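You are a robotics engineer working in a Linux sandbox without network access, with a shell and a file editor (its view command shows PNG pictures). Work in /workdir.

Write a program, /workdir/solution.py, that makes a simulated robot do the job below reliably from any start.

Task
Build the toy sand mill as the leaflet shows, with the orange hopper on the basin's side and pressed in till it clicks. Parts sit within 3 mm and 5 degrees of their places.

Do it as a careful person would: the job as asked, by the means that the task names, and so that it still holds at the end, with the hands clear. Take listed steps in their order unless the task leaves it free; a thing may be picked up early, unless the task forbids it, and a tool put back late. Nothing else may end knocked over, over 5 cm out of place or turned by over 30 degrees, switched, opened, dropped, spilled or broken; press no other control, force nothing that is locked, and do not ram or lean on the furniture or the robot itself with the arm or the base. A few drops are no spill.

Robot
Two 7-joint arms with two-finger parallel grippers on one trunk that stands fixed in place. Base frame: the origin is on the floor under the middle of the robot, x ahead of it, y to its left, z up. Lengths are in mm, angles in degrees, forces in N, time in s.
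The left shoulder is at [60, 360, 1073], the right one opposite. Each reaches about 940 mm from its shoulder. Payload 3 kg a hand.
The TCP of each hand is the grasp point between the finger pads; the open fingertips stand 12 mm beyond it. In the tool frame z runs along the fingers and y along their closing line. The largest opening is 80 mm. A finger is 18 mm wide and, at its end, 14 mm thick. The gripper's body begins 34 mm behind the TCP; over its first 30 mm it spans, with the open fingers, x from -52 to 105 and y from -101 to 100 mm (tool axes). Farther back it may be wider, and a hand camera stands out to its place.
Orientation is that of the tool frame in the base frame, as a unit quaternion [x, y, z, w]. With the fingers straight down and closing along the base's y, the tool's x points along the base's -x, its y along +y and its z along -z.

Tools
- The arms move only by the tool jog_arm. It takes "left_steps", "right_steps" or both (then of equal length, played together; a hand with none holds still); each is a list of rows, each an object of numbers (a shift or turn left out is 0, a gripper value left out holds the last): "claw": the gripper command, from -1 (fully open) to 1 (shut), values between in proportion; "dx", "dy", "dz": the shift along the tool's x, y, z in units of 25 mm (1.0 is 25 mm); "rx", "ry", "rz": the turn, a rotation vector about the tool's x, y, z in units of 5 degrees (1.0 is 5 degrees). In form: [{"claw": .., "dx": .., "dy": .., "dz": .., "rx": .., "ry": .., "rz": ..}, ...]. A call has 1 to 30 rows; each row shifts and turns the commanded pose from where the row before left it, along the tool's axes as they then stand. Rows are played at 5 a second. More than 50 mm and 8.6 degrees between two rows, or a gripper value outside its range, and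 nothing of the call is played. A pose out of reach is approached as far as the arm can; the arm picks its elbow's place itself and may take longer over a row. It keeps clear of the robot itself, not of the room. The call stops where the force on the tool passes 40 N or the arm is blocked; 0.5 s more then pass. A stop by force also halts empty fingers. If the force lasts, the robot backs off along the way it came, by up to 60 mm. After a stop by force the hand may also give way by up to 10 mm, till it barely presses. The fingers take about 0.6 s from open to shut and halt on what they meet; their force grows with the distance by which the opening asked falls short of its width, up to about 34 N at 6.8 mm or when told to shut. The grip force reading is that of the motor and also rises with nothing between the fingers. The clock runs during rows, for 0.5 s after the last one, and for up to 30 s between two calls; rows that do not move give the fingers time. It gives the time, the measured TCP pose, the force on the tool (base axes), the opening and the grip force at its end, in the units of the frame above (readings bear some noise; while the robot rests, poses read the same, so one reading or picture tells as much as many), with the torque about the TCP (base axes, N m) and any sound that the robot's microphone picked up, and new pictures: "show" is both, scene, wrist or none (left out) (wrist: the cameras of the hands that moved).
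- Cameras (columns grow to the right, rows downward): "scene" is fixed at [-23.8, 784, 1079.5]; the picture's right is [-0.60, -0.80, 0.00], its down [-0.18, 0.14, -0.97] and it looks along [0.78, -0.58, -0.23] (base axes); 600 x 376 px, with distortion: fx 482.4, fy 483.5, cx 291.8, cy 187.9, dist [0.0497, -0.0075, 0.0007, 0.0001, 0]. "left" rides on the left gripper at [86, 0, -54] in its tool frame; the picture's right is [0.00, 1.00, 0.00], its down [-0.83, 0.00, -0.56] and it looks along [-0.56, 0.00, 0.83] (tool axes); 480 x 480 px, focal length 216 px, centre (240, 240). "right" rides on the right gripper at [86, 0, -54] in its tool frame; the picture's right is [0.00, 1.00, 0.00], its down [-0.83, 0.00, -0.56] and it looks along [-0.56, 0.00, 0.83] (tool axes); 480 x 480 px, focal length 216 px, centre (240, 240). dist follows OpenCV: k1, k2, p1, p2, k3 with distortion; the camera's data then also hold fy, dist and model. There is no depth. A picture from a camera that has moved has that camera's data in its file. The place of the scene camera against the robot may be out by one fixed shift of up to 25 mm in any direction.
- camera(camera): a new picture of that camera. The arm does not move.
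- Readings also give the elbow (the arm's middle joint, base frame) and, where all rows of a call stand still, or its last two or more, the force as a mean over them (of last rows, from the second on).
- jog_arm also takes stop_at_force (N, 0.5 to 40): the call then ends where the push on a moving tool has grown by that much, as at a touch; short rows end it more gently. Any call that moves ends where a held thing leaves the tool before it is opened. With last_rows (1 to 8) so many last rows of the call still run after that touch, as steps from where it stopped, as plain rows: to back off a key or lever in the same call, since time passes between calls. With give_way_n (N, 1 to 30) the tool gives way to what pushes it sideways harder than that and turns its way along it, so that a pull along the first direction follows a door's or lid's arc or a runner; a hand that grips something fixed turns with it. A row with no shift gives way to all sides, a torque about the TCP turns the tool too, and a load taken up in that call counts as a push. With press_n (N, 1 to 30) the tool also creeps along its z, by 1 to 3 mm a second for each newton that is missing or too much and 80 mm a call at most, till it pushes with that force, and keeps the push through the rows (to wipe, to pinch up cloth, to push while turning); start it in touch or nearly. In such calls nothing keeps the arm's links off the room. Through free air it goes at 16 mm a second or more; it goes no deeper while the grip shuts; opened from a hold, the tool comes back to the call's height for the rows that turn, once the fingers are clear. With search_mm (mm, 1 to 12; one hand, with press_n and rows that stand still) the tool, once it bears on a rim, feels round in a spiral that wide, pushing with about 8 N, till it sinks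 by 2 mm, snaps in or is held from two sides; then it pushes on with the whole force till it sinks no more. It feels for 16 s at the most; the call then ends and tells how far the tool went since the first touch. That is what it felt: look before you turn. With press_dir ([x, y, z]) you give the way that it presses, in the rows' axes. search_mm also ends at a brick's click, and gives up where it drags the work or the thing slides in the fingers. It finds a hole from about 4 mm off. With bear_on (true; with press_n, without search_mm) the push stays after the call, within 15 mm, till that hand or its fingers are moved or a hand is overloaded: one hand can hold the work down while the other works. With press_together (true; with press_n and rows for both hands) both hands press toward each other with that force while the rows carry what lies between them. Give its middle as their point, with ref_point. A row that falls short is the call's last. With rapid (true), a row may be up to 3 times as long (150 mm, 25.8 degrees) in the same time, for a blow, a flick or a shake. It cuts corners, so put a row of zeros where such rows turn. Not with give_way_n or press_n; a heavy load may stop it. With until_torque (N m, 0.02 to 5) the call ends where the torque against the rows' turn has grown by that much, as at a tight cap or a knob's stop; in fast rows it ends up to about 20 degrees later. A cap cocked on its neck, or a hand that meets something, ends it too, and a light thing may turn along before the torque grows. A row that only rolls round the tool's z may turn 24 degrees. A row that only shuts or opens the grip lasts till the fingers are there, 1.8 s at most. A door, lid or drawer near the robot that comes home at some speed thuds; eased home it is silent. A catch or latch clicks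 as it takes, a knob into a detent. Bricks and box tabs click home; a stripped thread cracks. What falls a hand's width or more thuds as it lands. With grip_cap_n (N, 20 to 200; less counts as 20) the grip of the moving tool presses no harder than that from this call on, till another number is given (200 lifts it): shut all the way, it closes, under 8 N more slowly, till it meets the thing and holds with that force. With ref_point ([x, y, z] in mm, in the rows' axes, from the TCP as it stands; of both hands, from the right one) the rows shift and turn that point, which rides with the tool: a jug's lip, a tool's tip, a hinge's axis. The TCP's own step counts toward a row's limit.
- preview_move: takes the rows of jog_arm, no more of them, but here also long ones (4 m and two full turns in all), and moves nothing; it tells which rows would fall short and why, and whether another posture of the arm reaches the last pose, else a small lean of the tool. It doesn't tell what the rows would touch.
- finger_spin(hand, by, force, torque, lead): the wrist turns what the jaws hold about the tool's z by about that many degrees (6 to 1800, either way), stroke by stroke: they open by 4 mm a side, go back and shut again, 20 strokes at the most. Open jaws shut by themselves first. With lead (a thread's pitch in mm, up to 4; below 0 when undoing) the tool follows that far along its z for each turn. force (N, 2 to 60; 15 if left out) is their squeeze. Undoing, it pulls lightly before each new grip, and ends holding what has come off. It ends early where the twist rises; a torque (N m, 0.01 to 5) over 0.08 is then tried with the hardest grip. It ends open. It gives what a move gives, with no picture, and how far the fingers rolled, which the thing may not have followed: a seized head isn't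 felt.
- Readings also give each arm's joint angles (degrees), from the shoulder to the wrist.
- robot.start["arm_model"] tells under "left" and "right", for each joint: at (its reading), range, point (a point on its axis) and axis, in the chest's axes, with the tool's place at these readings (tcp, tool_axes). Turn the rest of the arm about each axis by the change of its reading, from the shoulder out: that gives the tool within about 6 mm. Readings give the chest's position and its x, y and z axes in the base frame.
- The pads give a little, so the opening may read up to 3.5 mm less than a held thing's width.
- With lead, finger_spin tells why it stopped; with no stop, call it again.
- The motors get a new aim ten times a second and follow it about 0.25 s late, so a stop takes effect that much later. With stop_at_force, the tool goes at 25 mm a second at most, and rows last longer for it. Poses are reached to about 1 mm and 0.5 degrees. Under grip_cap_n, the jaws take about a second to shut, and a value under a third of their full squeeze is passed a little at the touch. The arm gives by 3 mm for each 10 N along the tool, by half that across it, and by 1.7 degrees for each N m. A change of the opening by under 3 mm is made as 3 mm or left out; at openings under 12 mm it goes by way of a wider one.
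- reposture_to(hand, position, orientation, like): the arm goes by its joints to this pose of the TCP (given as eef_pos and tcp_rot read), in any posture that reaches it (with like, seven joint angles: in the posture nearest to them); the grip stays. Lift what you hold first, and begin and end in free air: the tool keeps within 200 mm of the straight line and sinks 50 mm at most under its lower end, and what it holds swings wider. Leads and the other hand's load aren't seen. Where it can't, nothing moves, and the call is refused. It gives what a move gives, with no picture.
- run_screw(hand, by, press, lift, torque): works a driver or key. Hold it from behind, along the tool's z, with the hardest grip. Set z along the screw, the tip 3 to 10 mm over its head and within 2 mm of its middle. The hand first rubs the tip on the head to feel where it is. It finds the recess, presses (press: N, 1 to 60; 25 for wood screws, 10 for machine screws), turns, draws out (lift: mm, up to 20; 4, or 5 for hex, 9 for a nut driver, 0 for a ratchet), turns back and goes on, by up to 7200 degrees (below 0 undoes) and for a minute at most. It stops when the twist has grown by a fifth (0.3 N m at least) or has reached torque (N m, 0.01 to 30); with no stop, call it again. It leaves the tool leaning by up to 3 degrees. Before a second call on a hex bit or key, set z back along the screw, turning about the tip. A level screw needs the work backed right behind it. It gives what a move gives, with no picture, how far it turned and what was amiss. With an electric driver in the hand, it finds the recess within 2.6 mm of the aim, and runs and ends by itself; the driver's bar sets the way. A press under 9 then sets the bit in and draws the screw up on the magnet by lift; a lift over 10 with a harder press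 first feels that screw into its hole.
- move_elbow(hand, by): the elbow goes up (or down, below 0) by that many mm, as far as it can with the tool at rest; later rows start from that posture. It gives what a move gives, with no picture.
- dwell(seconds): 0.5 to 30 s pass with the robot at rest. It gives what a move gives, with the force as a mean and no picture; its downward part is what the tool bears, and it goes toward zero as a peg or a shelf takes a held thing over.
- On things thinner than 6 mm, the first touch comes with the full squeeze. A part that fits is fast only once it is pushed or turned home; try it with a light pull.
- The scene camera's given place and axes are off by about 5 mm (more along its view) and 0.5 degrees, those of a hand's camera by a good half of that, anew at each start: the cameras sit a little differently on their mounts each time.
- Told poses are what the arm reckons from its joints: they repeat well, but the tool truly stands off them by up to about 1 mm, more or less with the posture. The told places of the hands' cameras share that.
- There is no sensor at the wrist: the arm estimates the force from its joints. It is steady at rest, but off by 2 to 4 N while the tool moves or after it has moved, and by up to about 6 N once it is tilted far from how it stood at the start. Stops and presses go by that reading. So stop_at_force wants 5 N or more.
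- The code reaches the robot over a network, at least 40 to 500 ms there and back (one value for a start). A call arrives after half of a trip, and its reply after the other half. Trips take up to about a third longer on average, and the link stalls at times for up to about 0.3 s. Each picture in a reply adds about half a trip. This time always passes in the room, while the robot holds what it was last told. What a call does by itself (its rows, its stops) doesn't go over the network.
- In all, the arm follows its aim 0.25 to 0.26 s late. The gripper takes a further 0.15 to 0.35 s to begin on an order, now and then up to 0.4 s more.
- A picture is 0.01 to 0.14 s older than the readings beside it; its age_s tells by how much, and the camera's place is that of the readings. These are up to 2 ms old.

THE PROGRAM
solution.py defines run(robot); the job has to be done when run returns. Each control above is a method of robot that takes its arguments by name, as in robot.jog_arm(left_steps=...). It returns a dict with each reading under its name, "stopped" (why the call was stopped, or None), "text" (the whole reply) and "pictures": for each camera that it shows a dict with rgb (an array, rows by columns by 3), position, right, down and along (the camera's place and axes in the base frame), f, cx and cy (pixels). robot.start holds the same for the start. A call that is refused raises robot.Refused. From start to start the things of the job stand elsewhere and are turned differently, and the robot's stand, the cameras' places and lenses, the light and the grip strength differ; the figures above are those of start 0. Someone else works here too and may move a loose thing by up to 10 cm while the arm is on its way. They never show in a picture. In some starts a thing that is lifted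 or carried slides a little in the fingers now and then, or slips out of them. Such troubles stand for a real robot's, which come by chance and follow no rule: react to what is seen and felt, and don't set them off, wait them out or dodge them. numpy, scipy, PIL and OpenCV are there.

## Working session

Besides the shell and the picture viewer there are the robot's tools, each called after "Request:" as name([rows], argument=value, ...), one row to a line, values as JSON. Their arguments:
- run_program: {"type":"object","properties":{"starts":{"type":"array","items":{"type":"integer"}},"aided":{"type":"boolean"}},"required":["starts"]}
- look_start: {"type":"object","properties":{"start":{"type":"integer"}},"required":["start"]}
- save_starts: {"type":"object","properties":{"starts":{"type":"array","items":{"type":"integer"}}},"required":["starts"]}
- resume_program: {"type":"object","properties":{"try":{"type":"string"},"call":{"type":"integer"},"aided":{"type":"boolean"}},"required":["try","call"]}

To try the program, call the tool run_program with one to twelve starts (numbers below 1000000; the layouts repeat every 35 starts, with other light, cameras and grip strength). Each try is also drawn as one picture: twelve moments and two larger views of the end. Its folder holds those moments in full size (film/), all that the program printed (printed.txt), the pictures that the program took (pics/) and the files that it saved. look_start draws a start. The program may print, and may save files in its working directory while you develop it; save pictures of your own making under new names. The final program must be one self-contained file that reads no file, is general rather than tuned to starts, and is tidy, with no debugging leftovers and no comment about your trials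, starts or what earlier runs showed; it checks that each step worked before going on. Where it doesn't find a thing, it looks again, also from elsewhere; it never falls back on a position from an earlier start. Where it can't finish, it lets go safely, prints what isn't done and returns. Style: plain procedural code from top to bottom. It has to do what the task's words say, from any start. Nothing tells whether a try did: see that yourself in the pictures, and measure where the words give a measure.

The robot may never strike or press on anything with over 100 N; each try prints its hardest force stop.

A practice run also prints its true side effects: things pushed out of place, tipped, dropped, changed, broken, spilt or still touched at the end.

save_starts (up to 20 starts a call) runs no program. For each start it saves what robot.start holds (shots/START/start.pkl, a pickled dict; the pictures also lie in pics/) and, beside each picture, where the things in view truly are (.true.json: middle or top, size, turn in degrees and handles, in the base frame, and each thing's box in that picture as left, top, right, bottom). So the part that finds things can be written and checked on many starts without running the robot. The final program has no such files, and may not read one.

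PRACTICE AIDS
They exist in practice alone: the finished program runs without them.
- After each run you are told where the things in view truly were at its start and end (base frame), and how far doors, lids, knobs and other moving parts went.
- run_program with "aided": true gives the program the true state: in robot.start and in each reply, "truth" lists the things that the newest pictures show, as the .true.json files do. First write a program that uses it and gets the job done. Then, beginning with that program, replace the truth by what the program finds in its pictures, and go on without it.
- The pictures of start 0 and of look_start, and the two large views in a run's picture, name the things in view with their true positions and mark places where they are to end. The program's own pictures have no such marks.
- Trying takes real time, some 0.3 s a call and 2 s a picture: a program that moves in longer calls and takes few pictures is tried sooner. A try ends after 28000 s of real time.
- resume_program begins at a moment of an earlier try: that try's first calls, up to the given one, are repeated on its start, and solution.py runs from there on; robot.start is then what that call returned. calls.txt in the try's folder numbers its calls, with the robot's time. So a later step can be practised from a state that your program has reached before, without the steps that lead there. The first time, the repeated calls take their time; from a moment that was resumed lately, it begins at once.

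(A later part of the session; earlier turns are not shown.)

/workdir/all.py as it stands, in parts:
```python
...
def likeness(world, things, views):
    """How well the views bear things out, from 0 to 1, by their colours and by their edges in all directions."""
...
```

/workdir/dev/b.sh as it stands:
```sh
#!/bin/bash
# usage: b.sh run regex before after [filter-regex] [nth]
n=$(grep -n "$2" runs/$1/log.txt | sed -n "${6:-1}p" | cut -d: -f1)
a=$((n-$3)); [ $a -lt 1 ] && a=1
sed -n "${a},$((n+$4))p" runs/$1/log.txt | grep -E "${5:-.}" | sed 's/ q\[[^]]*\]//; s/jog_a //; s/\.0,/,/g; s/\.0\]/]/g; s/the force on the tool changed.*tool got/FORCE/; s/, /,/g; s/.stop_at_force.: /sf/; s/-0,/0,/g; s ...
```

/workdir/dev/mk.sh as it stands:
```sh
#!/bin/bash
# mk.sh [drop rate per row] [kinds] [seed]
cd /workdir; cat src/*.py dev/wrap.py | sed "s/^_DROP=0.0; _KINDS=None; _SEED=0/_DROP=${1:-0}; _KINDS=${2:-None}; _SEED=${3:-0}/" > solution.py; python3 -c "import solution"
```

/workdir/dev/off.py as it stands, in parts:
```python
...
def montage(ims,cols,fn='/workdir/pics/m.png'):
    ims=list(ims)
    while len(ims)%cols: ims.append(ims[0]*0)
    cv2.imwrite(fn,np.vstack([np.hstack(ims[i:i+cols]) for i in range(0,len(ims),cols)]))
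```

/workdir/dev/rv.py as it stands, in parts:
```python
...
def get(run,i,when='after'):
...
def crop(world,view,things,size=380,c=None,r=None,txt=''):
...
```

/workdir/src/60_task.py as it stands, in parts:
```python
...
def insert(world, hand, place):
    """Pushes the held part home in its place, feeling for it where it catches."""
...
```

Request:
run_program(starts=[25,28,29,30,31,32,33,34], aided=true)

```text
start 25: the program ran to its end; ended at 523 s after 283 calls; force stops 0; side effects: none; picture: runs/017_start25/film.png
truly, at the start (base frame, mm): yellow mill base middle [721.0, 71.0, 751.0], turned -76.0 degrees; blue side frame middle [600.0, 231.0, 774.0], turned -160.0 degrees; blue side frame middle [746.0, 373.0, 774.0], turned -22.0 degrees; red paddle wheel middle [785.0, 462.0, 772.0], turned 7.0 degrees; green side frame middle [801.0, -339.0, 786.0], turned 78.0 degrees; green side frame middle [654.0, -225.0, 786.0], turned 116.0 degrees; red paddle wheel middle [547.0, -310.0, 772.0], turned -58.0 degrees; white bridge middle [836.0, 239.0, 764.0], turned 47.0 degrees; purple strainer middle [674.0, -79.0, 755.0], turned 137.0 degrees; pink flag middle [872.0, 345.0, 781.0], turned -58.0 degrees; orange hopper middle [854.0, -11.0, 765.0], turned -171.0 degrees; tennis ball middle [805.0, -177.0, 775.0], turned 48.0 degrees; black trinket dish middle [805.0, -177.0, 748.0], turned -132.0 degrees; sand mill leaflet middle [1017.0, 81.0, 871.0], turned -94.0 degrees
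truly, at the end (base frame, mm): yellow mill base middle [721.0, 71.0, 751.0], turned -76.0 degrees; blue side frame middle [742.0, 108.0, 788.0], turned -77.0 degrees; blue side frame middle [686.0, 95.0, 788.0], turned -76.0 degrees; red paddle wheel middle [713.0, 101.0, 804.0], turned -77.0 degrees; green side frame middle [742.0, 108.0, 860.0], turned 104.0 degrees; green side frame middle [686.0, 94.0, 860.0], turned 104.0 degrees; red paddle wheel middle [713.0, 101.0, 888.0], turned 104.0 degrees; white bridge middle [713.0, 103.0, 922.0], turned -76.0 degrees; purple strainer middle [719.0, 79.0, 997.0], turned 141.0 degrees; pink flag middle [707.0, 126.0, 980.0], turned -76.0 degrees; orange hopper middle [719.0, 79.0, 963.0], turned -136.0 degrees

start 28: the program ran to its end; ended at 556 s after 307 calls; force stops 0; side effects: none; picture: runs/017_start28/film.png
truly, at the start (base frame, mm): yellow mill base middle [746.0, -43.0, 762.0], turned 17.0 degrees; blue side frame middle [505.0, 17.0, 785.0], turned -92.0 degrees; blue side frame middle [464.0, 382.0, 785.0], turned 51.0 degrees; red paddle wheel middle [560.0, 191.0, 783.0], turned 124.0 degrees; green side frame middle [460.0, -25.0, 797.0], turned 109.0 degrees; green side frame middle [602.0, 21.0, 797.0], turned -121.0 degrees; red paddle wheel middle [593.0, -366.0, 783.0], turned -169.0 degrees; white bridge middle [782.0, 201.0, 775.0], turned -139.0 degrees; purple strainer middle [604.0, -240.0, 766.0], turned -19.0 degrees; pink flag middle [638.0, 339.0, 792.0], turned 73.0 degrees; orange hopper middle [733.0, -181.0, 776.0], turned 168.0 degrees; tennis ball middle [780.0, -306.0, 786.0], turned 98.0 degrees; black trinket dish middle [780.0, -306.0,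 759.0], turned -82.0 degrees
truly, at the end (base frame, mm): yellow mill base middle [746.0, -42.0, 762.0], turned 17.0 degrees; blue side frame middle [725.0, -79.0, 799.0], turned -162.0 degrees; blue side frame middle [707.0, -24.0, 799.0], turned 18.0 degrees; red paddle wheel middle [716.0, -52.0, 899.0], turned -163.0 degrees; green side frame middle [708.0, -24.0, 871.0], turned 18.0 degrees; green side frame middle [725.0, -80.0, 871.0], turned -162.0 degrees; red paddle wheel middle [716.0, -52.0, 815.0], turned -162.0 degrees; white bridge middle [714.0, -53.0, 933.0], turned 17.0 degrees; purple strainer middle [738.0, -46.0, 1007.0], turned -18.0 degrees; pink flag middle [691.0, -59.0, 991.0], turned 18.0 degrees; orange hopper middle [737.0, -45.0, 973.0], turned 163.0 degrees

start 29: the program ran to its end; ended at 502 s after 267 calls; force stops 0; side effects: none; picture: runs/017_start29/film.png
truly, at the start (base frame, mm): yellow mill base middle [603.0, 257.0, 752.0], turned -26.0 degrees; blue side frame middle [482.0, 598.0, 775.0], turned 15.0 degrees; blue side frame middle [569.0, 410.0, 775.0], turned 21.0 degrees; red paddle wheel middle [566.0, 535.0, 774.0], turned -151.0 degrees; green side frame middle [611.0, 107.0, 787.0], turned 24.0 degrees; green side frame middle [557.0, -178.0, 787.0], turned -114.0 degrees; red paddle wheel middle [812.0, 170.0, 774.0], turned -148.0 degrees; white bridge middle [725.0, 544.0, 766.0], turned 69.0 degrees; purple strainer middle [700.0, -36.0, 757.0], turned 15.0 degrees; pink flag middle [440.0, 456.0, 783.0], turned -53.0 degrees; orange hopper middle [769.0, 305.0, 767.0], turned -95.0 degrees; tennis ball middle [822.0, -68.0, 777.0], turned 117.0 degrees; black trinket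 dish middle [822.0, -68.0, 750.0], turned -63.0 degrees
truly, at the end (base frame, mm): yellow mill base middle [603.0, 254.0, 752.0], turned -25.0 degrees; blue side frame middle [563.0, 242.0, 789.0], turned -25.0 degrees; blue side frame middle [588.0, 294.0, 789.0], turned -25.0 degrees; red paddle wheel middle [575.0, 268.0, 805.0], turned 155.0 degrees; green side frame middle [563.0, 242.0, 861.0], turned -25.0 degrees; green side frame middle [588.0, 294.0, 861.0], turned 154.0 degrees; red paddle wheel middle [576.0, 268.0, 889.0], turned 154.0 degrees; white bridge middle [573.0, 269.0, 924.0], turned -26.0 degrees; purple strainer middle [596.0, 258.0, 998.0], turned 8.0 degrees; pink flag middle [552.0, 279.0, 982.0], turned -27.0 degrees; orange hopper middle [595.0, 258.0, 964.0], turned -89.0 degrees

start 30: the program ran to its end; ended at 630 s after 334 calls; force stops 0; side effects: none; picture: runs/017_start30/film.png
truly, at the start (base frame, mm): yellow mill base middle [551.0, 185.0, 749.0], turned -75.0 degrees; blue side frame middle [532.0, 397.0, 772.0], turned -4.0 degrees; blue side frame middle [734.0, 351.0, 772.0], turned -116.0 degrees; red paddle wheel middle [498.0, 517.0, 770.0], turned -32.0 degrees; green side frame middle [862.0, 231.0, 784.0], turned -143.0 degrees; green side frame middle [790.0, 228.0, 784.0], turned 147.0 degrees; red paddle wheel middle [700.0, 118.0, 770.0], turned 132.0 degrees; white bridge middle [773.0, 548.0, 763.0], turned -147.0 degrees; purple strainer middle [728.0, -58.0, 754.0], turned 145.0 degrees; pink flag middle [628.0, 513.0, 780.0], turned -53.0 degrees; orange hopper middle [858.0, 322.0, 764.0], turned -77.0 degrees
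truly, at the end (base frame, mm): yellow mill base middle [550.0, 185.0, 749.0], turned -75.0 degrees; blue side frame middle [514.0, 208.0, 786.0], turned -75.0 degrees; blue side frame middle [570.0, 223.0, 786.0], turned -75.0 degrees; red paddle wheel middle [541.0, 215.0, 886.0], turned -75.0 degrees; green side frame middle [514.0, 208.0, 858.0], turned -75.0 degrees; green side frame middle [570.0, 223.0, 858.0], turned 105.0 degrees; red paddle wheel middle [541.0, 215.0, 802.0], turned 105.0 degrees; white bridge middle [541.0, 218.0, 921.0], turned -76.0 degrees; purple strainer middle [548.0, 194.0, 995.0], turned 136.0 degrees; pink flag middle [536.0, 241.0, 979.0], turned -74.0 degrees; orange hopper middle [548.0, 194.0, 961.0], turned -70.0 degrees
Setback: the green frame slid in the fingers
Setback: the purple strainer slipped out of the fingers
Setback: the flag slid in the fingers
Setback: the flag slid in the fingers

start 31: the program ran to its end; ended at 640 s after 312 calls; force stops 0; side effects: none; picture: runs/017_start31/film.png
truly, at the start (base frame, mm): yellow mill base middle [558.0, 179.0, 744.0], turned -5.0 degrees; blue side frame middle [494.0, 435.0, 767.0], turned -65.0 degrees; blue side frame middle [429.0, 197.0, 767.0], turned -118.0 degrees; red paddle wheel middle [421.0, 310.0, 765.0], turned -166.0 degrees; green side frame middle [461.0, -10.0, 779.0], turned -76.0 degrees; green side frame middle [677.0, 210.0, 779.0], turned -96.0 degrees; red paddle wheel middle [579.0, -211.0, 765.0], turned 160.0 degrees; white bridge middle [589.0, 376.0, 757.0], turned 106.0 degrees; purple strainer middle [741.0, 139.0, 748.0], turned -88.0 degrees; pink flag middle [672.0, 334.0, 774.0], turned -102.0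 degrees; orange hopper middle [650.0, 16.0, 758.0], turned 120.0 degrees; tennis ball middle [787.0, -206.0, 768.0], turned 90.0 degrees; black trinket dish middle [787.0, -206.0, 741.0], turned -90.0 degrees
truly, at the end (base frame, mm): yellow mill base middle [559.0, 180.0, 744.0], turned -5.0 degrees; blue side frame middle [525.0, 154.0, 781.0], turned 175.0 degrees; blue side frame middle [531.0, 212.0, 781.0], turned 174.0 degrees; red paddle wheel middle [528.0, 184.0, 881.0], turned 174.0 degrees; green side frame middle [531.0, 212.0, 853.0], turned 174.0 degrees; green side frame middle [525.0, 154.0, 853.0], turned -5.0 degrees; red paddle wheel middle [528.0, 182.0, 797.0], turned 174.0 degrees; white bridge middle [525.0, 183.0, 915.0], turned -5.0 degrees; purple strainer middle [550.0, 181.0, 989.0], turned -89.0 degrees; pink flag middle [502.0, 185.0, 973.0], turned -4.0 degrees; orange hopper middle [550.0, 181.0, 955.0], turned 124.0 degrees
Setback: the purple strainer left its place

start 32: the program ran to its end; ended at 711 s after 337 calls; force stops 0; side effects: none; picture: runs/017_start32/film.png
truly, at the start (base frame, mm): yellow mill base middle [671.0, 118.0, 746.0], turned 120.0 degrees; blue side frame middle [478.0, 46.0, 769.0], turned 49.0 degrees; blue side frame middle [464.0, -39.0, 769.0], turned 162.0 degrees; red paddle wheel middle [557.0, 373.0, 767.0], turned 63.0 degrees; green side frame middle [569.0, -65.0, 781.0], turned 64.0 degrees; green side frame middle [651.0, -63.0, 781.0], turned 138.0 degrees; red paddle wheel middle [610.0, -300.0, 767.0], turned -108.0 degrees; white bridge middle [764.0, -57.0, 759.0], turned -22.0 degrees; purple strainer middle [527.0, -164.0, 750.0], turned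 171.0 degrees; pink flag middle [718.0, 337.0, 776.0], turned 43.0 degrees; orange hopper middle [448.0, -337.0, 760.0], turned 54.0 degrees; tennis ball middle [758.0, -399.0, 770.0], turned 53.0 degrees; black trinket dish middle [758.0, -399.0, 743.0], turned -127.0 degrees
truly, at the end (base frame, mm): yellow mill base middle [671.0, 118.0, 746.0], turned 120.0 degrees; blue side frame middle [662.0, 76.0, 783.0], turned 120.0 degrees; blue side frame middle [712.0, 105.0, 783.0], turned 120.0 degrees; red paddle wheel middle [687.0, 90.0, 883.0], turned 120.0 degrees; green side frame middle [663.0, 76.0, 855.0], turned 120.0 degrees; green side frame middle [713.0, 105.0, 855.0], turned 120.0 degrees; red paddle wheel middle [688.0, 91.0, 799.0], turned -60.0 degrees; white bridge middle [690.0, 88.0, 917.0], turned 120.0 degrees; purple strainer middle [677.0, 109.0, 991.0], turned 164.0 degrees; pink flag middle [700.0, 68.0, 975.0], turned 121.0 degrees; orange hopper middle [677.0, 109.0, 957.0], turned 108.0 degrees
Setback: the orange hopper slipped out of the fingers

start 33: the program ran to its end; ended at 596 s after 321 calls; force stops 0; side effects: none; picture: runs/017_start33/film.png
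truly, at the start (base frame, mm): yellow mill base middle [579.0, 4.0, 744.0], turned -143.0 degrees; blue side frame middle [827.0, 134.0, 767.0], turned 4.0 degrees; blue side frame middle [586.0, 340.0, 767.0], turned 46.0 degrees; red paddle wheel middle [771.0, 395.0, 765.0], turned 139.0 degrees; green side frame middle [771.0, 63.0, 779.0], turned -171.0 degrees; green side frame middle [586.0, 140.0, 779.0], turned 42.0 degrees; red paddle wheel middle [588.0, -281.0, 765.0], turned 67.0 degrees; white bridge middle [721.0, 233.0, 757.0], turned 27.0 degrees; purple strainer middle [742.0, -262.0, 748.0], turned -101.0 degrees; pink flag middle [611.0, 257.0, 774.0], turned -177.0 degrees; orange hopper middle [522.0, -162.0, 758.0], turned 178.0 degrees; tennis ball middle [794.0, -152.0, 768.0], turned 92.0 degrees; black trinket dish middle [794.0, -152.0, 741.0], turned -88.0 degrees
truly, at the end (base frame, mm): yellow mill base middle [578.0, 4.0, 744.0], turned -143.0 degrees; blue side frame middle [586.0, 46.0, 781.0], turned 37.0 degrees; blue side frame middle [621.0, 0.0, 781.0], turned 37.0 degrees; red paddle wheel middle [604.0, 24.0, 797.0], turned 38.0 degrees; green side frame middle [586.0, 46.0, 853.0], turned -143.0 degrees; green side frame middle [621.0, 0.0, 853.0], turned 38.0 degrees; red paddle wheel middle [603.0, 23.0, 881.0], turned 38.0 degrees; white bridge middle [606.0, 25.0, 915.0], turned -142.0 degrees; purple strainer middle [586.0, 10.0, 989.0], turned -107.0 degrees; pink flag middle [625.0, 39.0, 973.0], turned -142.0 degrees; orange hopper middle [586.0, 10.0, 955.0], turned 179.0 degrees
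Setback: the green frame slipped out of the fingers

start 34: the program ran to its end; ended at 712 s after 345 calls; force stops 0; side effects: none; picture: runs/017_start34/film.png
truly, at the start (base frame, mm): yellow mill base middle [794.0, 269.0, 752.0], turned -19.0 degrees; blue side frame middle [670.0, 394.0, 775.0], turned 28.0 degrees; blue side frame middle [592.0, 325.0, 775.0], turned -165.0 degrees; red paddle wheel middle [619.0, 216.0, 773.0], turned -69.0 degrees; green side frame middle [633.0, -233.0, 787.0], turned -146.0 degrees; green side frame middle [612.0, -103.0, 787.0], turned 33.0 degrees; red paddle wheel middle [621.0, -446.0, 773.0], turned 7.0 degrees; white bridge middle [813.0, 2.0, 765.0], turned -74.0 degrees; purple strainer middle [732.0, -359.0, 756.0], turned 16.0 degrees; pink flag middle [516.0, 87.0, 782.0], turned -92.0 degrees; orange hopper middle [709.0, -6.0, 766.0], turned 68.0 degrees; tennis ball middle [805.0, -185.0, 776.0], turned 95.0 degrees; black trinket dish middle [805.0, -185.0, 749.0], turned -85.0 degrees
truly, at the end (base frame, mm): yellow mill base middle [794.0, 269.0, 752.0], turned -19.0 degrees; blue side frame middle [774.0, 307.0, 789.0], turned 161.0 degrees; blue side frame middle [756.0, 252.0, 789.0], turned 161.0 degrees; red paddle wheel middle [765.0, 279.0, 805.0], turned -19.0 degrees; green side frame middle [756.0, 252.0, 861.0], turned -19.0 degrees; green side frame middle [774.0, 307.0, 861.0], turned -20.0 degrees; red paddle wheel middle [765.0, 279.0, 889.0], turned -18.0 degrees; white bridge middle [763.0, 280.0, 923.0], turned -18.0 degrees; purple strainer middle [785.0, 272.0, 998.0], turned 6.0 degrees; pink flag middle [741.0, 287.0, 981.0], turned -18.0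 degrees; orange hopper middle [786.0, 272.0, 964.0], turned 91.0 degrees
```

```bash
cd /workdir && rm -rf /tmp/src_017 && cp -r src /tmp/src_017 && head -c 600 runs/017_start34/printed.txt; grep -l leant runs/01[67]*/log.txt; grep -h "^cpu" runs/01[67]*/log.txt | tr '\n' ' '; du -sh runs; df -h /workdir | tail -1; bash dev/mk.sh 0.012
```

```text
cpu 88.367990348 cpu 64.62757326900001 cpu 51.104498686 cpu 58.062866617 cpu 55.108424871000004 cpu 84.319557997 cpu 78.831039656 cpu 88.590747617 cpu 47.922602165 cpu 50.218798979999995 cpu 46.52126003 cpu 54.63506568099999 cpu 53.950022547 cpu 78.211569919 cpu 53.857536911 cpu 62.74485236 3.2G	runs
/dev/vda        252G  4.8G   77G   6% /
```

Request:
run_program(starts=[100,101,102,103,104,105], aided=true)

```text
start 100: the program ran to its end; ended at 1142 s after 580 calls; force stops 0; side effects: none; picture: runs/018_start100/film.png
truly, at the start (base frame, mm): yellow mill base middle [551.0, 185.0, 755.0], turned -75.0 degrees; blue side frame middle [533.0, 397.0, 778.0], turned -4.0 degrees; blue side frame middle [734.0, 350.0, 778.0], turned -116.0 degrees; red paddle wheel middle [498.0, 517.0, 776.0], turned -32.0 degrees; green side frame middle [862.0, 231.0, 790.0], turned -143.0 degrees; green side frame middle [790.0, 228.0, 790.0], turned 147.0 degrees; red paddle wheel middle [700.0, 117.0, 776.0], turned 132.0 degrees; white bridge middle [773.0, 548.0, 769.0], turned -147.0 degrees; purple strainer middle [728.0, -58.0, 760.0], turned 145.0 degrees; pink flag middle [628.0, 512.0, 786.0], turned -53.0 degrees; orange hopper middle [858.0, 322.0, 770.0], turned -77.0 degrees; tennis ball middle [868.0, 10.0, 780.0], turned 78.0 degrees; black trinket dish middle [868.0, 10.0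, 753.0], turned -102.0 degrees
truly, at the end (base frame, mm): yellow mill base middle [553.0, 176.0, 755.0], turned -77.0 degrees; blue side frame middle [517.0, 200.0, 792.0], turned -76.0 degrees; blue side frame middle [574.0, 213.0, 792.0], turned -77.0 degrees; red paddle wheel middle [546.0, 206.0, 892.0], turned -76.0 degrees; green side frame middle [518.0, 199.0, 864.0], turned 104.0 degrees; green side frame middle [574.0, 213.0, 864.0], turned 103.0 degrees; red paddle wheel middle [546.0, 206.0, 808.0], turned 103.0 degrees; white bridge middle [546.0, 209.0, 927.0], turned -76.0 degrees; purple strainer middle [552.0, 185.0, 1001.0], turned 147.0 degrees; pink flag middle [540.0, 231.0, 985.0], turned -76.0 degrees; orange hopper middle [551.0, 185.0, 967.0], turned -168.0 degrees
Setback: the hand was stopped on its way
Setback: the green frame does not go home
Setback: the green frame slipped out of the fingers
Setback: the green frame slipped out of the fingers
Setback: the green frame left its place
Setback: the paddle wheel slipped out of the fingers
Setback: the white bridge slipped out of the fingers
Setback: the white bridge left its place
Setback: the flag slipped out of the fingers

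start 101: the program ran to its end; ended at 1082 s after 570 calls; force stops 0; side effects: none; picture: runs/018_start101/film.png
truly, at the start (base frame, mm): yellow mill base middle [559.0, 179.0, 752.0], turned -5.0 degrees; blue side frame middle [494.0, 434.0, 775.0], turned -65.0 degrees; blue side frame middle [429.0, 196.0, 775.0], turned -118.0 degrees; red paddle wheel middle [421.0, 310.0, 774.0], turned -166.0 degrees; green side frame middle [461.0, -10.0, 787.0], turned -76.0 degrees; green side frame middle [677.0, 210.0, 787.0], turned -96.0 degrees; red paddle wheel middle [579.0, -211.0, 774.0], turned 160.0 degrees; white bridge middle [589.0, 375.0, 766.0], turned 106.0 degrees; purple strainer middle [741.0, 139.0, 757.0], turned -88.0 degrees; pink flag middle [672.0, 334.0, 783.0], turned -102.0 degrees; orange hopper middle [650.0, 16.0, 767.0], turned 120.0 degrees; tennis ball middle [787.0, -206.0, 777.0], turned 90.0 degrees; black trinket dish middle [787.0, -206.0, 750.0], turned -90.0 degrees
truly, at the end (base frame, mm): yellow mill base middle [559.0, 179.0, 752.0], turned -5.0 degrees; blue side frame middle [525.0, 153.0, 789.0], turned 175.0 degrees; blue side frame middle [530.0, 211.0, 789.0], turned -5.0 degrees; red paddle wheel middle [528.0, 182.0, 806.0], turned 175.0 degrees; green side frame middle [530.0, 211.0, 861.0], turned -5.0 degrees; green side frame middle [525.0, 153.0, 861.0], turned 175.0 degrees; red paddle wheel middle [527.0, 182.0, 890.0], turned 175.0 degrees; white bridge middle [524.0, 183.0, 924.0], turned -5.0 degrees; purple strainer middle [549.0, 180.0, 998.0], turned -59.0 degrees; pink flag middle [577.0, 133.0, 762.0], turned 28.0 degrees; orange hopper middle [549.0, 180.0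, 964.0], turned 94.0 degrees
Setback: the blue frame slipped out of the fingers
Setback: the paddle wheel slipped out of the fingers
Setback: the green frame slipped out of the fingers
Setback: the green frame slipped out of the fingers
Setback: the flag slipped out of the fingers
Setback: the paddle wheel slipped out of the fingers
Setback: the orange hopper slipped out of the fingers
Setback: the purple strainer slipped out of the fingers
Setback: there is no way to get at the flag
Setback: there is no way to get at the flag
Setback: there is no way to get at the flag
Setback: there is no way to get at the flag
Setback: there is no way to get at the flag
Setback: there is no way to get at the flag
Setback: there is no way to get at the flag
Setback: there is no way to get at the flag
Setback: there is no way to get at the flag
Setback: there is no way to get at the flag
Not done: the flag is not in its place.

start 102: the program ran to its end; ended at 586 s after 282 calls; force stops 0; side effects: none; picture: runs/018_start102/film.png
truly, at the start (base frame, mm): yellow mill base middle [671.0, 118.0, 750.0], turned 120.0 degrees; blue side frame middle [478.0, 46.0, 773.0], turned 49.0 degrees; blue side frame middle [464.0, -39.0, 773.0], turned 162.0 degrees; red paddle wheel middle [557.0, 373.0, 771.0], turned 63.0 degrees; green side frame middle [569.0, -65.0, 785.0], turned 64.0 degrees; green side frame middle [651.0, -63.0, 785.0], turned 138.0 degrees; red paddle wheel middle [610.0, -300.0, 771.0], turned -108.0 degrees; white bridge middle [764.0, -57.0, 764.0], turned -22.0 degrees; purple strainer middle [527.0, -164.0, 755.0], turned 171.0 degrees; pink flag middle [718.0, 337.0, 781.0], turned 43.0 degrees; orange hopper middle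 [448.0, -337.0, 765.0], turned 54.0 degrees; tennis ball middle [758.0, -399.0, 775.0], turned 53.0 degrees; black trinket dish middle [758.0, -399.0, 748.0], turned -127.0 degrees
truly, at the end (base frame, mm): yellow mill base middle [670.0, 118.0, 750.0], turned 120.0 degrees; blue side frame middle [662.0, 77.0, 787.0], turned -59.0 degrees; blue side frame middle [712.0, 106.0, 787.0], turned 121.0 degrees; red paddle wheel middle [687.0, 91.0, 887.0], turned 119.0 degrees; green side frame middle [662.0, 77.0, 859.0], turned 121.0 degrees; green side frame middle [712.0, 105.0, 859.0], turned 121.0 degrees; red paddle wheel middle [687.0, 91.0, 803.0], turned -60.0 degrees; white bridge middle [775.0, 72.0, 784.0], turned 50.0 degrees; purple strainer middle [527.0, -164.0, 755.0], turned 171.0 degrees; pink flag middle [718.0, 337.0, 781.0], turned 43.0 degrees; orange hopper middle [448.0, -337.0, 765.0], turned 54.0 degrees
Setback: the blue frame slipped out of the fingers
Setback: the blue frame slipped out of the fingers
Setback: the white bridge slipped out of the fingers
Setback: there is no way to get at the white bridge
Setback: there is no way to get at the white bridge
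Setback: there is no way to get at the white bridge
Setback: there is no way to get at the white bridge
Setback: there is no way to get at the white bridge
Setback: there is no way to get at the white bridge
Setback: there is no way to get at the white bridge
Setback: there is no way to get at the white bridge
Setback: there is no way to get at the white bridge
Not done: the white bridge is not in its place.
Not done: the orange hopper is not in its place.
Not done: the purple strainer is not in its place.
Not done: the flag is not in its place.

start 103: the program ran to its end; ended at 648 s after 355 calls; force stops 0; side effects: none; picture: runs/018_start103/film.png
truly, at the start (base frame, mm): yellow mill base middle [579.0, 5.0, 751.0], turned -142.0 degrees; blue side frame middle [827.0, 135.0, 774.0], turned 4.0 degrees; blue side frame middle [586.0, 340.0, 774.0], turned 46.0 degrees; red paddle wheel middle [771.0, 395.0, 773.0], turned 139.0 degrees; green side frame middle [771.0, 64.0, 786.0], turned -171.0 degrees; green side frame middle [586.0, 140.0, 786.0], turned 42.0 degrees; red paddle wheel middle [588.0, -281.0, 773.0], turned 67.0 degrees; white bridge middle [721.0, 234.0, 765.0], turned 27.0 degrees; purple strainer middle [742.0, -262.0, 756.0], turned -101.0 degrees; pink flag middle [611.0, 257.0, 782.0], turned -177.0 degrees; orange hopper middle [522.0, -161.0, 766.0], turned 178.0 degrees; tennis ball middle [794.0, -152.0, 776.0], turned 92.0 degrees; black trinket dish middle [794.0, -152.0, 749.0], turned -88.0 degrees
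truly, at the end (base frame, mm): yellow mill base middle [578.0, 5.0, 751.0], turned -142.0 degrees; blue side frame middle [586.0, 48.0, 788.0], turned 38.0 degrees; blue side frame middle [621.0, 1.0, 788.0], turned 37.0 degrees; red paddle wheel middle [604.0, 25.0, 888.0], turned -143.0 degrees; green side frame middle [622.0, 2.0, 860.0], turned -143.0 degrees; green side frame middle [586.0, 48.0, 860.0], turned 37.0 degrees; red paddle wheel middle [605.0, 24.0, 804.0], turned 37.0 degrees; white bridge middle [607.0, 26.0, 923.0], turned -143.0 degrees; purple strainer middle [587.0, 11.0, 997.0], turned -102.0 degrees; pink flag middle [625.0, 40.0, 981.0], turned -142.0 degrees; orange hopper middle [587.0, 11.0, 963.0], turned 30.0 degrees
Setback: the orange hopper slipped out of the fingers

start 104: the program ran to its end; ended at 1068 s after 536 calls; force stops 0; side effects: none; picture: runs/018_start104/film.png
truly, at the start (base frame, mm): yellow mill base middle [794.0, 269.0, 750.0], turned -19.0 degrees; blue side frame middle [670.0, 394.0, 773.0], turned 28.0 degrees; blue side frame middle [592.0, 325.0, 773.0], turned -165.0 degrees; red paddle wheel middle [619.0, 216.0, 772.0], turned -69.0 degrees; green side frame middle [633.0, -233.0, 785.0], turned -146.0 degrees; green side frame middle [612.0, -103.0, 785.0], turned 33.0 degrees; red paddle wheel middle [621.0, -446.0, 772.0], turned 7.0 degrees; white bridge middle [813.0, 2.0, 764.0], turned -74.0 degrees; purple strainer middle [732.0, -359.0, 755.0], turned 16.0 degrees; pink flag middle [516.0, 87.0, 781.0], turned -92.0 degrees; orange hopper middle [709.0, -6.0, 765.0], turned 68.0 degrees; tennis ball middle [805.0, -185.0, 775.0], turned 95.0 degrees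; black trinket dish middle [805.0, -185.0, 748.0], turned -85.0 degrees
truly, at the end (base frame, mm): yellow mill base middle [793.0, 269.0, 750.0], turned -19.0 degrees; blue side frame middle [773.0, 307.0, 787.0], turned 161.0 degrees; blue side frame middle [754.0, 252.0, 787.0], turned 161.0 degrees; red paddle wheel middle [763.0, 279.0, 803.0], turned -19.0 degrees; green side frame middle [754.0, 252.0, 859.0], turned 161.0 degrees; green side frame middle [773.0, 307.0, 859.0], turned -19.0 degrees; red paddle wheel middle [763.0, 279.0, 887.0], turned 161.0 degrees; white bridge middle [761.0, 281.0, 922.0], turned -19.0 degrees; purple strainer middle [784.0, 273.0, 996.0], turned 48.0 degrees; pink flag middle [739.0, 289.0, 980.0], turned -19.0 degrees; orange hopper middle [784.0, 273.0, 962.0], turned -56.0 degrees
Setback: the blue frame slipped out of the fingers
Setback: the green frame slipped out of the fingers
Setback: the white bridge slipped out of the fingers
Setback: the orange hopper slipped out of the fingers
Setback: the purple strainer slipped out of the fingers

start 105: the program ran to its end; ended at 1196 s after 646 calls; force stops 0; side effects: mill wheel1 on the floor; picture: runs/018_start105/film.png
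truly, at the start (base frame, mm): yellow mill base middle [808.0, 330.0, 755.0], turned -61.0 degrees; blue side frame middle [600.0, 361.0, 778.0], turned 28.0 degrees; blue side frame middle [638.0, 447.0, 778.0], turned -122.0 degrees; red paddle wheel middle [782.0, 635.0, 776.0], turned -153.0 degrees; green side frame middle [558.0, 128.0, 790.0], turned -36.0 degrees; green side frame middle [714.0, 173.0, 790.0], turned 22.0 degrees; red paddle wheel middle [776.0, -210.0, 776.0], turned -55.0 degrees; white bridge middle [558.0, 519.0, 769.0], turned -163.0 degrees; purple strainer middle [821.0, 155.0, 760.0], turned -134.0 degrees; pink flag middle [663.0, 385.0, 786.0], turned 49.0 degrees; orange hopper middle [633.0, -44.0, 770.0], turned 10.0 degrees; tennis ball middle [863.0, 25.0, 780.0], turned 118.0 degrees
truly, at the end (base frame, mm): yellow mill base middle [807.0, 331.0, 755.0], turned -62.0 degrees; blue side frame middle [818.0, 373.0, 792.0], turned -62.0 degrees; blue side frame middle [767.0, 344.0, 792.0], turned -62.0 degrees; red paddle wheel middle [792.0, 359.0, 808.0], turned 119.0 degrees; green side frame middle [817.0, 373.0, 864.0], turned -62.0 degrees; green side frame middle [767.0, 344.0, 864.0], turned -62.0 degrees; white bridge middle [558.0, 519.0, 769.0], turned -163.0 degrees; purple strainer middle [821.0, 155.0, 760.0], turned -134.0 degrees; pink flag middle [663.0, 385.0, 786.0], turned 49.0 degrees; orange hopper middle [633.0, -44.0, 770.0], turned 10.0 degrees
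Setback: the blue frame slid in the fingers
Setback: the green frame slipped out of the fingers
Setback: the paddle wheel slipped out of the fingers
Setback: there is no way to get at the paddle wheel
Setback: there is no way to get at the paddle wheel
Setback: there is no way to get at the paddle wheel
Setback: there is no way to get at the paddle wheel
Setback: there is no way to get at the paddle wheel
Setback: there is no way to get at the paddle wheel
Setback: there is no way to get at the paddle wheel
Setback: there is no way to get at the paddle wheel
Setback: there is no way to get at the paddle wheel
Not done: the paddle wheel is not in its place.
Not done: the white bridge is not in its place.
Not done: the orange hopper is not in its place.
Not done: the purple strainer is not in its place.
Not done: the flag is not in its place.
```

```bash
cd /workdir && bash dev/b.sh 018_start100 "was stopped" 9 2; echo; bash dev/b.sh 018_start100 "does not go home" 75 0 "PLAN|held|PRINT|DROP|insert|locate 1" | grep -v "PIC" | cut -c1-210 | head -24
```

```text
55 PIC 12 left pick_up<make_a_move
     fit follow sight 1 blue mid [532.8,396.9,777.7] yaw 176.5 tilt 0.0 moved [0.4,-0.2,0.3] [0,0,0] like 0.94 | true [533,397,778] yaw -4.0 tilt 0 z [743,814]
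56 l pick_up<make_a_move {sf8} t120.1 p[533.3,397.1,782.9] F[-0.3,0.6,0.5] w66.0 g0.2  
57 PIC 13 left pick_up<make_a_move
     fit follow sight 1 blue mid [532.7,397.1,778.6] yaw 176.5 tilt 0.0 moved [-0.1,0.2,1.2] [0,0,0] like 0.69 | true [533,397,778] yaw -4.0 tilt 0 z [743,814]
58 l set_fingers<pick_up  t122.0 p[533.2,397.1,783] F[-0.23,0.62,0.4] w52.1 g43.9  
59 l pick_up<make_a_move  t123.2 p[533.1,396.8,798.5] F[0,0.5,-0.4] w52.1 g43.7  
60 l travel<bring_over  t124.1 p[532.6,397.2,807.4] F[0.1,0.4,-0.3] w52.1 g44.0  
63 l travel<bring_over  t129.4 p[567,353.4,807.1] F[0.58,0.56,0.6] w51.1 g43.7 DROP 
PRINT Setback: the hand was stopped on its way
64 l travel<bring_over  t130.4 p[567,353.4,807.1] F[0.6,0.5,0.5] w51.1 g43.8  
65 l travel<bring_over  t132.0 p[535.2,375.1,808.5] F[0.26,0.27,0.27] w51.1 g43.9  

     held green mid [570.5,222.2,932.3] yaw -75.9 tilt 0.1 in hand [17.5,0.3,62.2] like 0.56 | true [570,222,932] yaw 104.0 tilt 0 z [884,979]
123 l line_up<insert {sf7} t236.6 p[570.1,222,897.8] F[0.1,0.4,-0.7] w16.1 g43.8  
     held green mid [569.9,223.1,881.1] yaw -75.1 tilt 0.4 in hand [18,0.1,62] like 0.57 | true [570,223,880] yaw 105.0 tilt 0 z [833,928]
125 l line_up<insert {sf7} t238.4 p[569.6,221.8,896.4] F[0.2,0.2,-1] w16.1 g44.0  
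126 l insert<add_to_mill {sf7} t240.8 p[570.7,221.9,881.6] F[-1.1,0.7,1.9] w16.1 g43.9  
     held green mid [570.4,223.5,868.1] yaw -74.6 tilt 4.1 in hand [21.1,-0.1,57.5] like 0.86 | true [571,222,864] yaw 105.0 tilt 0 z [817,912]
     fit locate insert 1 blue mid [570.5,222.7,792.4] yaw -74.7 tilt 0.0 moved [-0.1,0,0.1] [0,0,0] like 0.67 | true [570,222,792] yaw -75.0 tilt 0 z [757,828]
128 l insert<add_to_mill  t242.8 p[570.4,222,889.7] F[0.1,0.1,-2.2] w16.1 g44.5  
     held green mid [570.5,223.5,876.1] yaw -74.7 tilt 4.0 in hand [21.1,-0.1,57.5] like 0.81 | true [571,222,872] yaw 105.0 tilt 0 z [825,920]
130 l line_up<insert {sf7} t244.4 p[570.8,221.5,894.3] F[-0.48,0.32,-1.75] w16.1 g44.7  
     held green mid [570.9,222.6,881.2] yaw -74.7 tilt 0.1 in hand [21.1,-0.1,57.5] like 0.85 | true [571,221,877] yaw 105.0 tilt 4 z [828,926]
132 l line_up<insert {sf7} t246.3 p[570.3,222.1,893.1] F[-0.5,0.4,-1.3] w16.1 g44.8  
133 l insert<add_to_mill {sf7} t248.3 p[570.8,223.4,886.1] F[-1.4,0.4,-1.2] w16.1 g43.9 stopped in row 7 (left hand): FORCE"}
134 l press<insert {'press_n': 8} t250.6 p[570.5,223.5,882.8] F[-2.98,2.47,6.4] w16.1 g43.9  
     held green mid [570.7,224.4,869.3] yaw -74.6 tilt 0.6 in hand [21.1,-0.1,57.5] like 0.86 | true [571,223,866] yaw 105.0 tilt 3 z [817,914]
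     fit locate insert 1 blue mid [571.3,221.5,792.2] yaw -75.0 tilt 0.0 moved [0.1,-0.2,0.1] [0,0,0] like 0.66 | true [571,221,792] yaw -75.0 tilt 0 z [757,828]
136 l insert<add_to_mill  t252.5 p[570.6,222.4,889.4] F[-1.1,0.6,-2.9] w16.1 g43.2  
     held green mid [570.8,223.5,875.6] yaw -74.6 tilt 0.3 in hand [21.4,-0.1,57.5] like 0.71 | true [571,222,872] yaw 105.0 tilt 4 z [823,921]
138 l line_up<insert {sf7} t254.3 p[571.3,220.5,894.4] F[-1.53,-0.08,-2.04] w16.1 g43.9  
     held green mid [571,221.6,880.6] yaw -75.1 tilt 0.2 in hand [21.4,-0.1,57.5] like 0.71 | true [571,220,877] yaw 105.0 tilt 4 z [828,926]
140 l line_up<insert {sf7} t256.1 p[571.7,220.2,893.9] F[-2.7,1.3,1.5] w16.1 g44.3  
141 l insert<add_to_mill {sf7} t258.3 p[571.7,220.2,883.3] F[-2.1,2.7,0.2] w16.1 g44.4 stopped in row 7 (left hand): FORCE"}
142 l press<insert {'press_n': 8} t260.5 p[571.6,220.2,882.6] F[-2.82,3.29,6.98] w16.1 g44.3  
143 l press<insert {'press_n': 10,'search_mm': 3} t277.3 p[570.8,220.8,882.8] F[-1.6,1.02,6.48] w16.1 g44.6  {'the left tool went since the first touch': [-1.1,0.7,0.1]}
```

```bash
cd /workdir && bash dev/b.sh 018_start102 "bridge slipped" 3 22 "PLAN|hunt|PRINT|DROP|PIC" | cut -c1-200 | head -9; bash dev/b.sh 018_start101 "flag slipped" 3 22 "PLAN|hunt|PRINT|DROP|PIC" | cut -c1-200| head -9;  bash dev/b.sh 018_start105 "wheel slipped" 3 1 | cut -c1-200
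```

```text
266 r travel<bring_over  t531.5 p[737.8,17.1,993.6] F[-0.26,-0.27,-0.97] w0.0 g24.3 DROP 
PRINT Setback: the white bridge slipped out of the fingers
269 PIC 63 right look_around<find_again
273 PIC 64 right look_around<find_again
277 PIC 65 right look_around<find_again
     hunt bridge mid [774.5,75.8,784.1] yaw -103.5 tilt 78.0 0.58 | true [775,72,784] yaw 50.0 tilt 81 z [732,837]
PRINT Setback: there is no way to get at the white bridge
PRINT Setback: there is no way to get at the white bridge
PRINT Setback: there is no way to get at the white bridge
311 l travel<bring_over  t600.1 p[585.8,112.9,901.5] F[-1.15,0.66,0.86] w0.0 g20.9 DROP 
PRINT Setback: the flag slipped out of the fingers
316 PIC 64 left look_around<find_again
319 PIC 65 left look_around<find_again
323 PIC 66 left look_around<find_again
     hunt flag mid [564.8,131.5,757.2] yaw 178.6 tilt 70.8 0.64 | true [577,134,762] yaw 29.0 tilt 70 z [733,790]
PLAN green mid [657.1,259,765.7] yaw -20.1 tilt 90.1 left width 16 lean 75 cost 4.8 to [520,0,739.3] yaw 45.0 tilt 0.0 False
327 PIC 67 left pick_up<make_a_move
329 PIC 68 left pick_up<make_a_move
242 l pick_up<make_a_move  t434.0 p[656.2,105.1,807.8] F[-0.9,-0.3,-1.9] w25.5 g45.2  
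243 l travel<bring_over  t434.8 p[655.9,105.3,817] F[-0.6,-0.5,-3.1] w25.5 g45.0  
246 l travel<bring_over  t443.5 p[752.9,313.3,1003.2] F[-0.95,-1.13,-0.78] w0.0 g34.6 DROP 
PRINT Setback: the paddle wheel slipped out of the fingers
247 l travel<look_around  t444.3 p[752.9,313.3,1003.2] F[-1,-1.13,-0.78] w0.0 g35.1  
```

```bash
cd /workdir && export OMP_NUM_THREADS=1 OPENBLAS_NUM_THREADS=1; grep -E "^12[2-7] PIC" runs/018_start100/log.txt; cat > /tmp/d.py <<'E'
import sys; sys.path.insert(0,'/workdir/dev')
from rv import *
ims=[]
for i,when in ((30,'after'),(32,'before'),(32,'after')):
    w,v,d=get('018_start100',i,when); th=w['held']; th['pose']=v['tool']@th['in_hand']
    ims.append(crop(w,v,[th],size=480,txt=f"{i} {when} {likeness(w,[th],[v]):.2f}"))
ims.append(crop(w,v,[],480,(240,240),240))
for r,i in (('018_start102',63),('018_start102',65),('018_start101',64),('018_start101',66)):
    w,v,d=get(r,i); w2=get(r,66 if '101' in r else 65)[0]; ims.append(crop(w2,v,[t for t in w2['things'] if t['kind'] in('bridge','flag')],480,(240,240),160))
montage(ims,4)
E
python3 /tmp/d.py
```

```text
122 PIC 30 left line_up<insert
124 PIC 31 left line_up<insert
127 PIC 32 left insert<add_to_mill
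```

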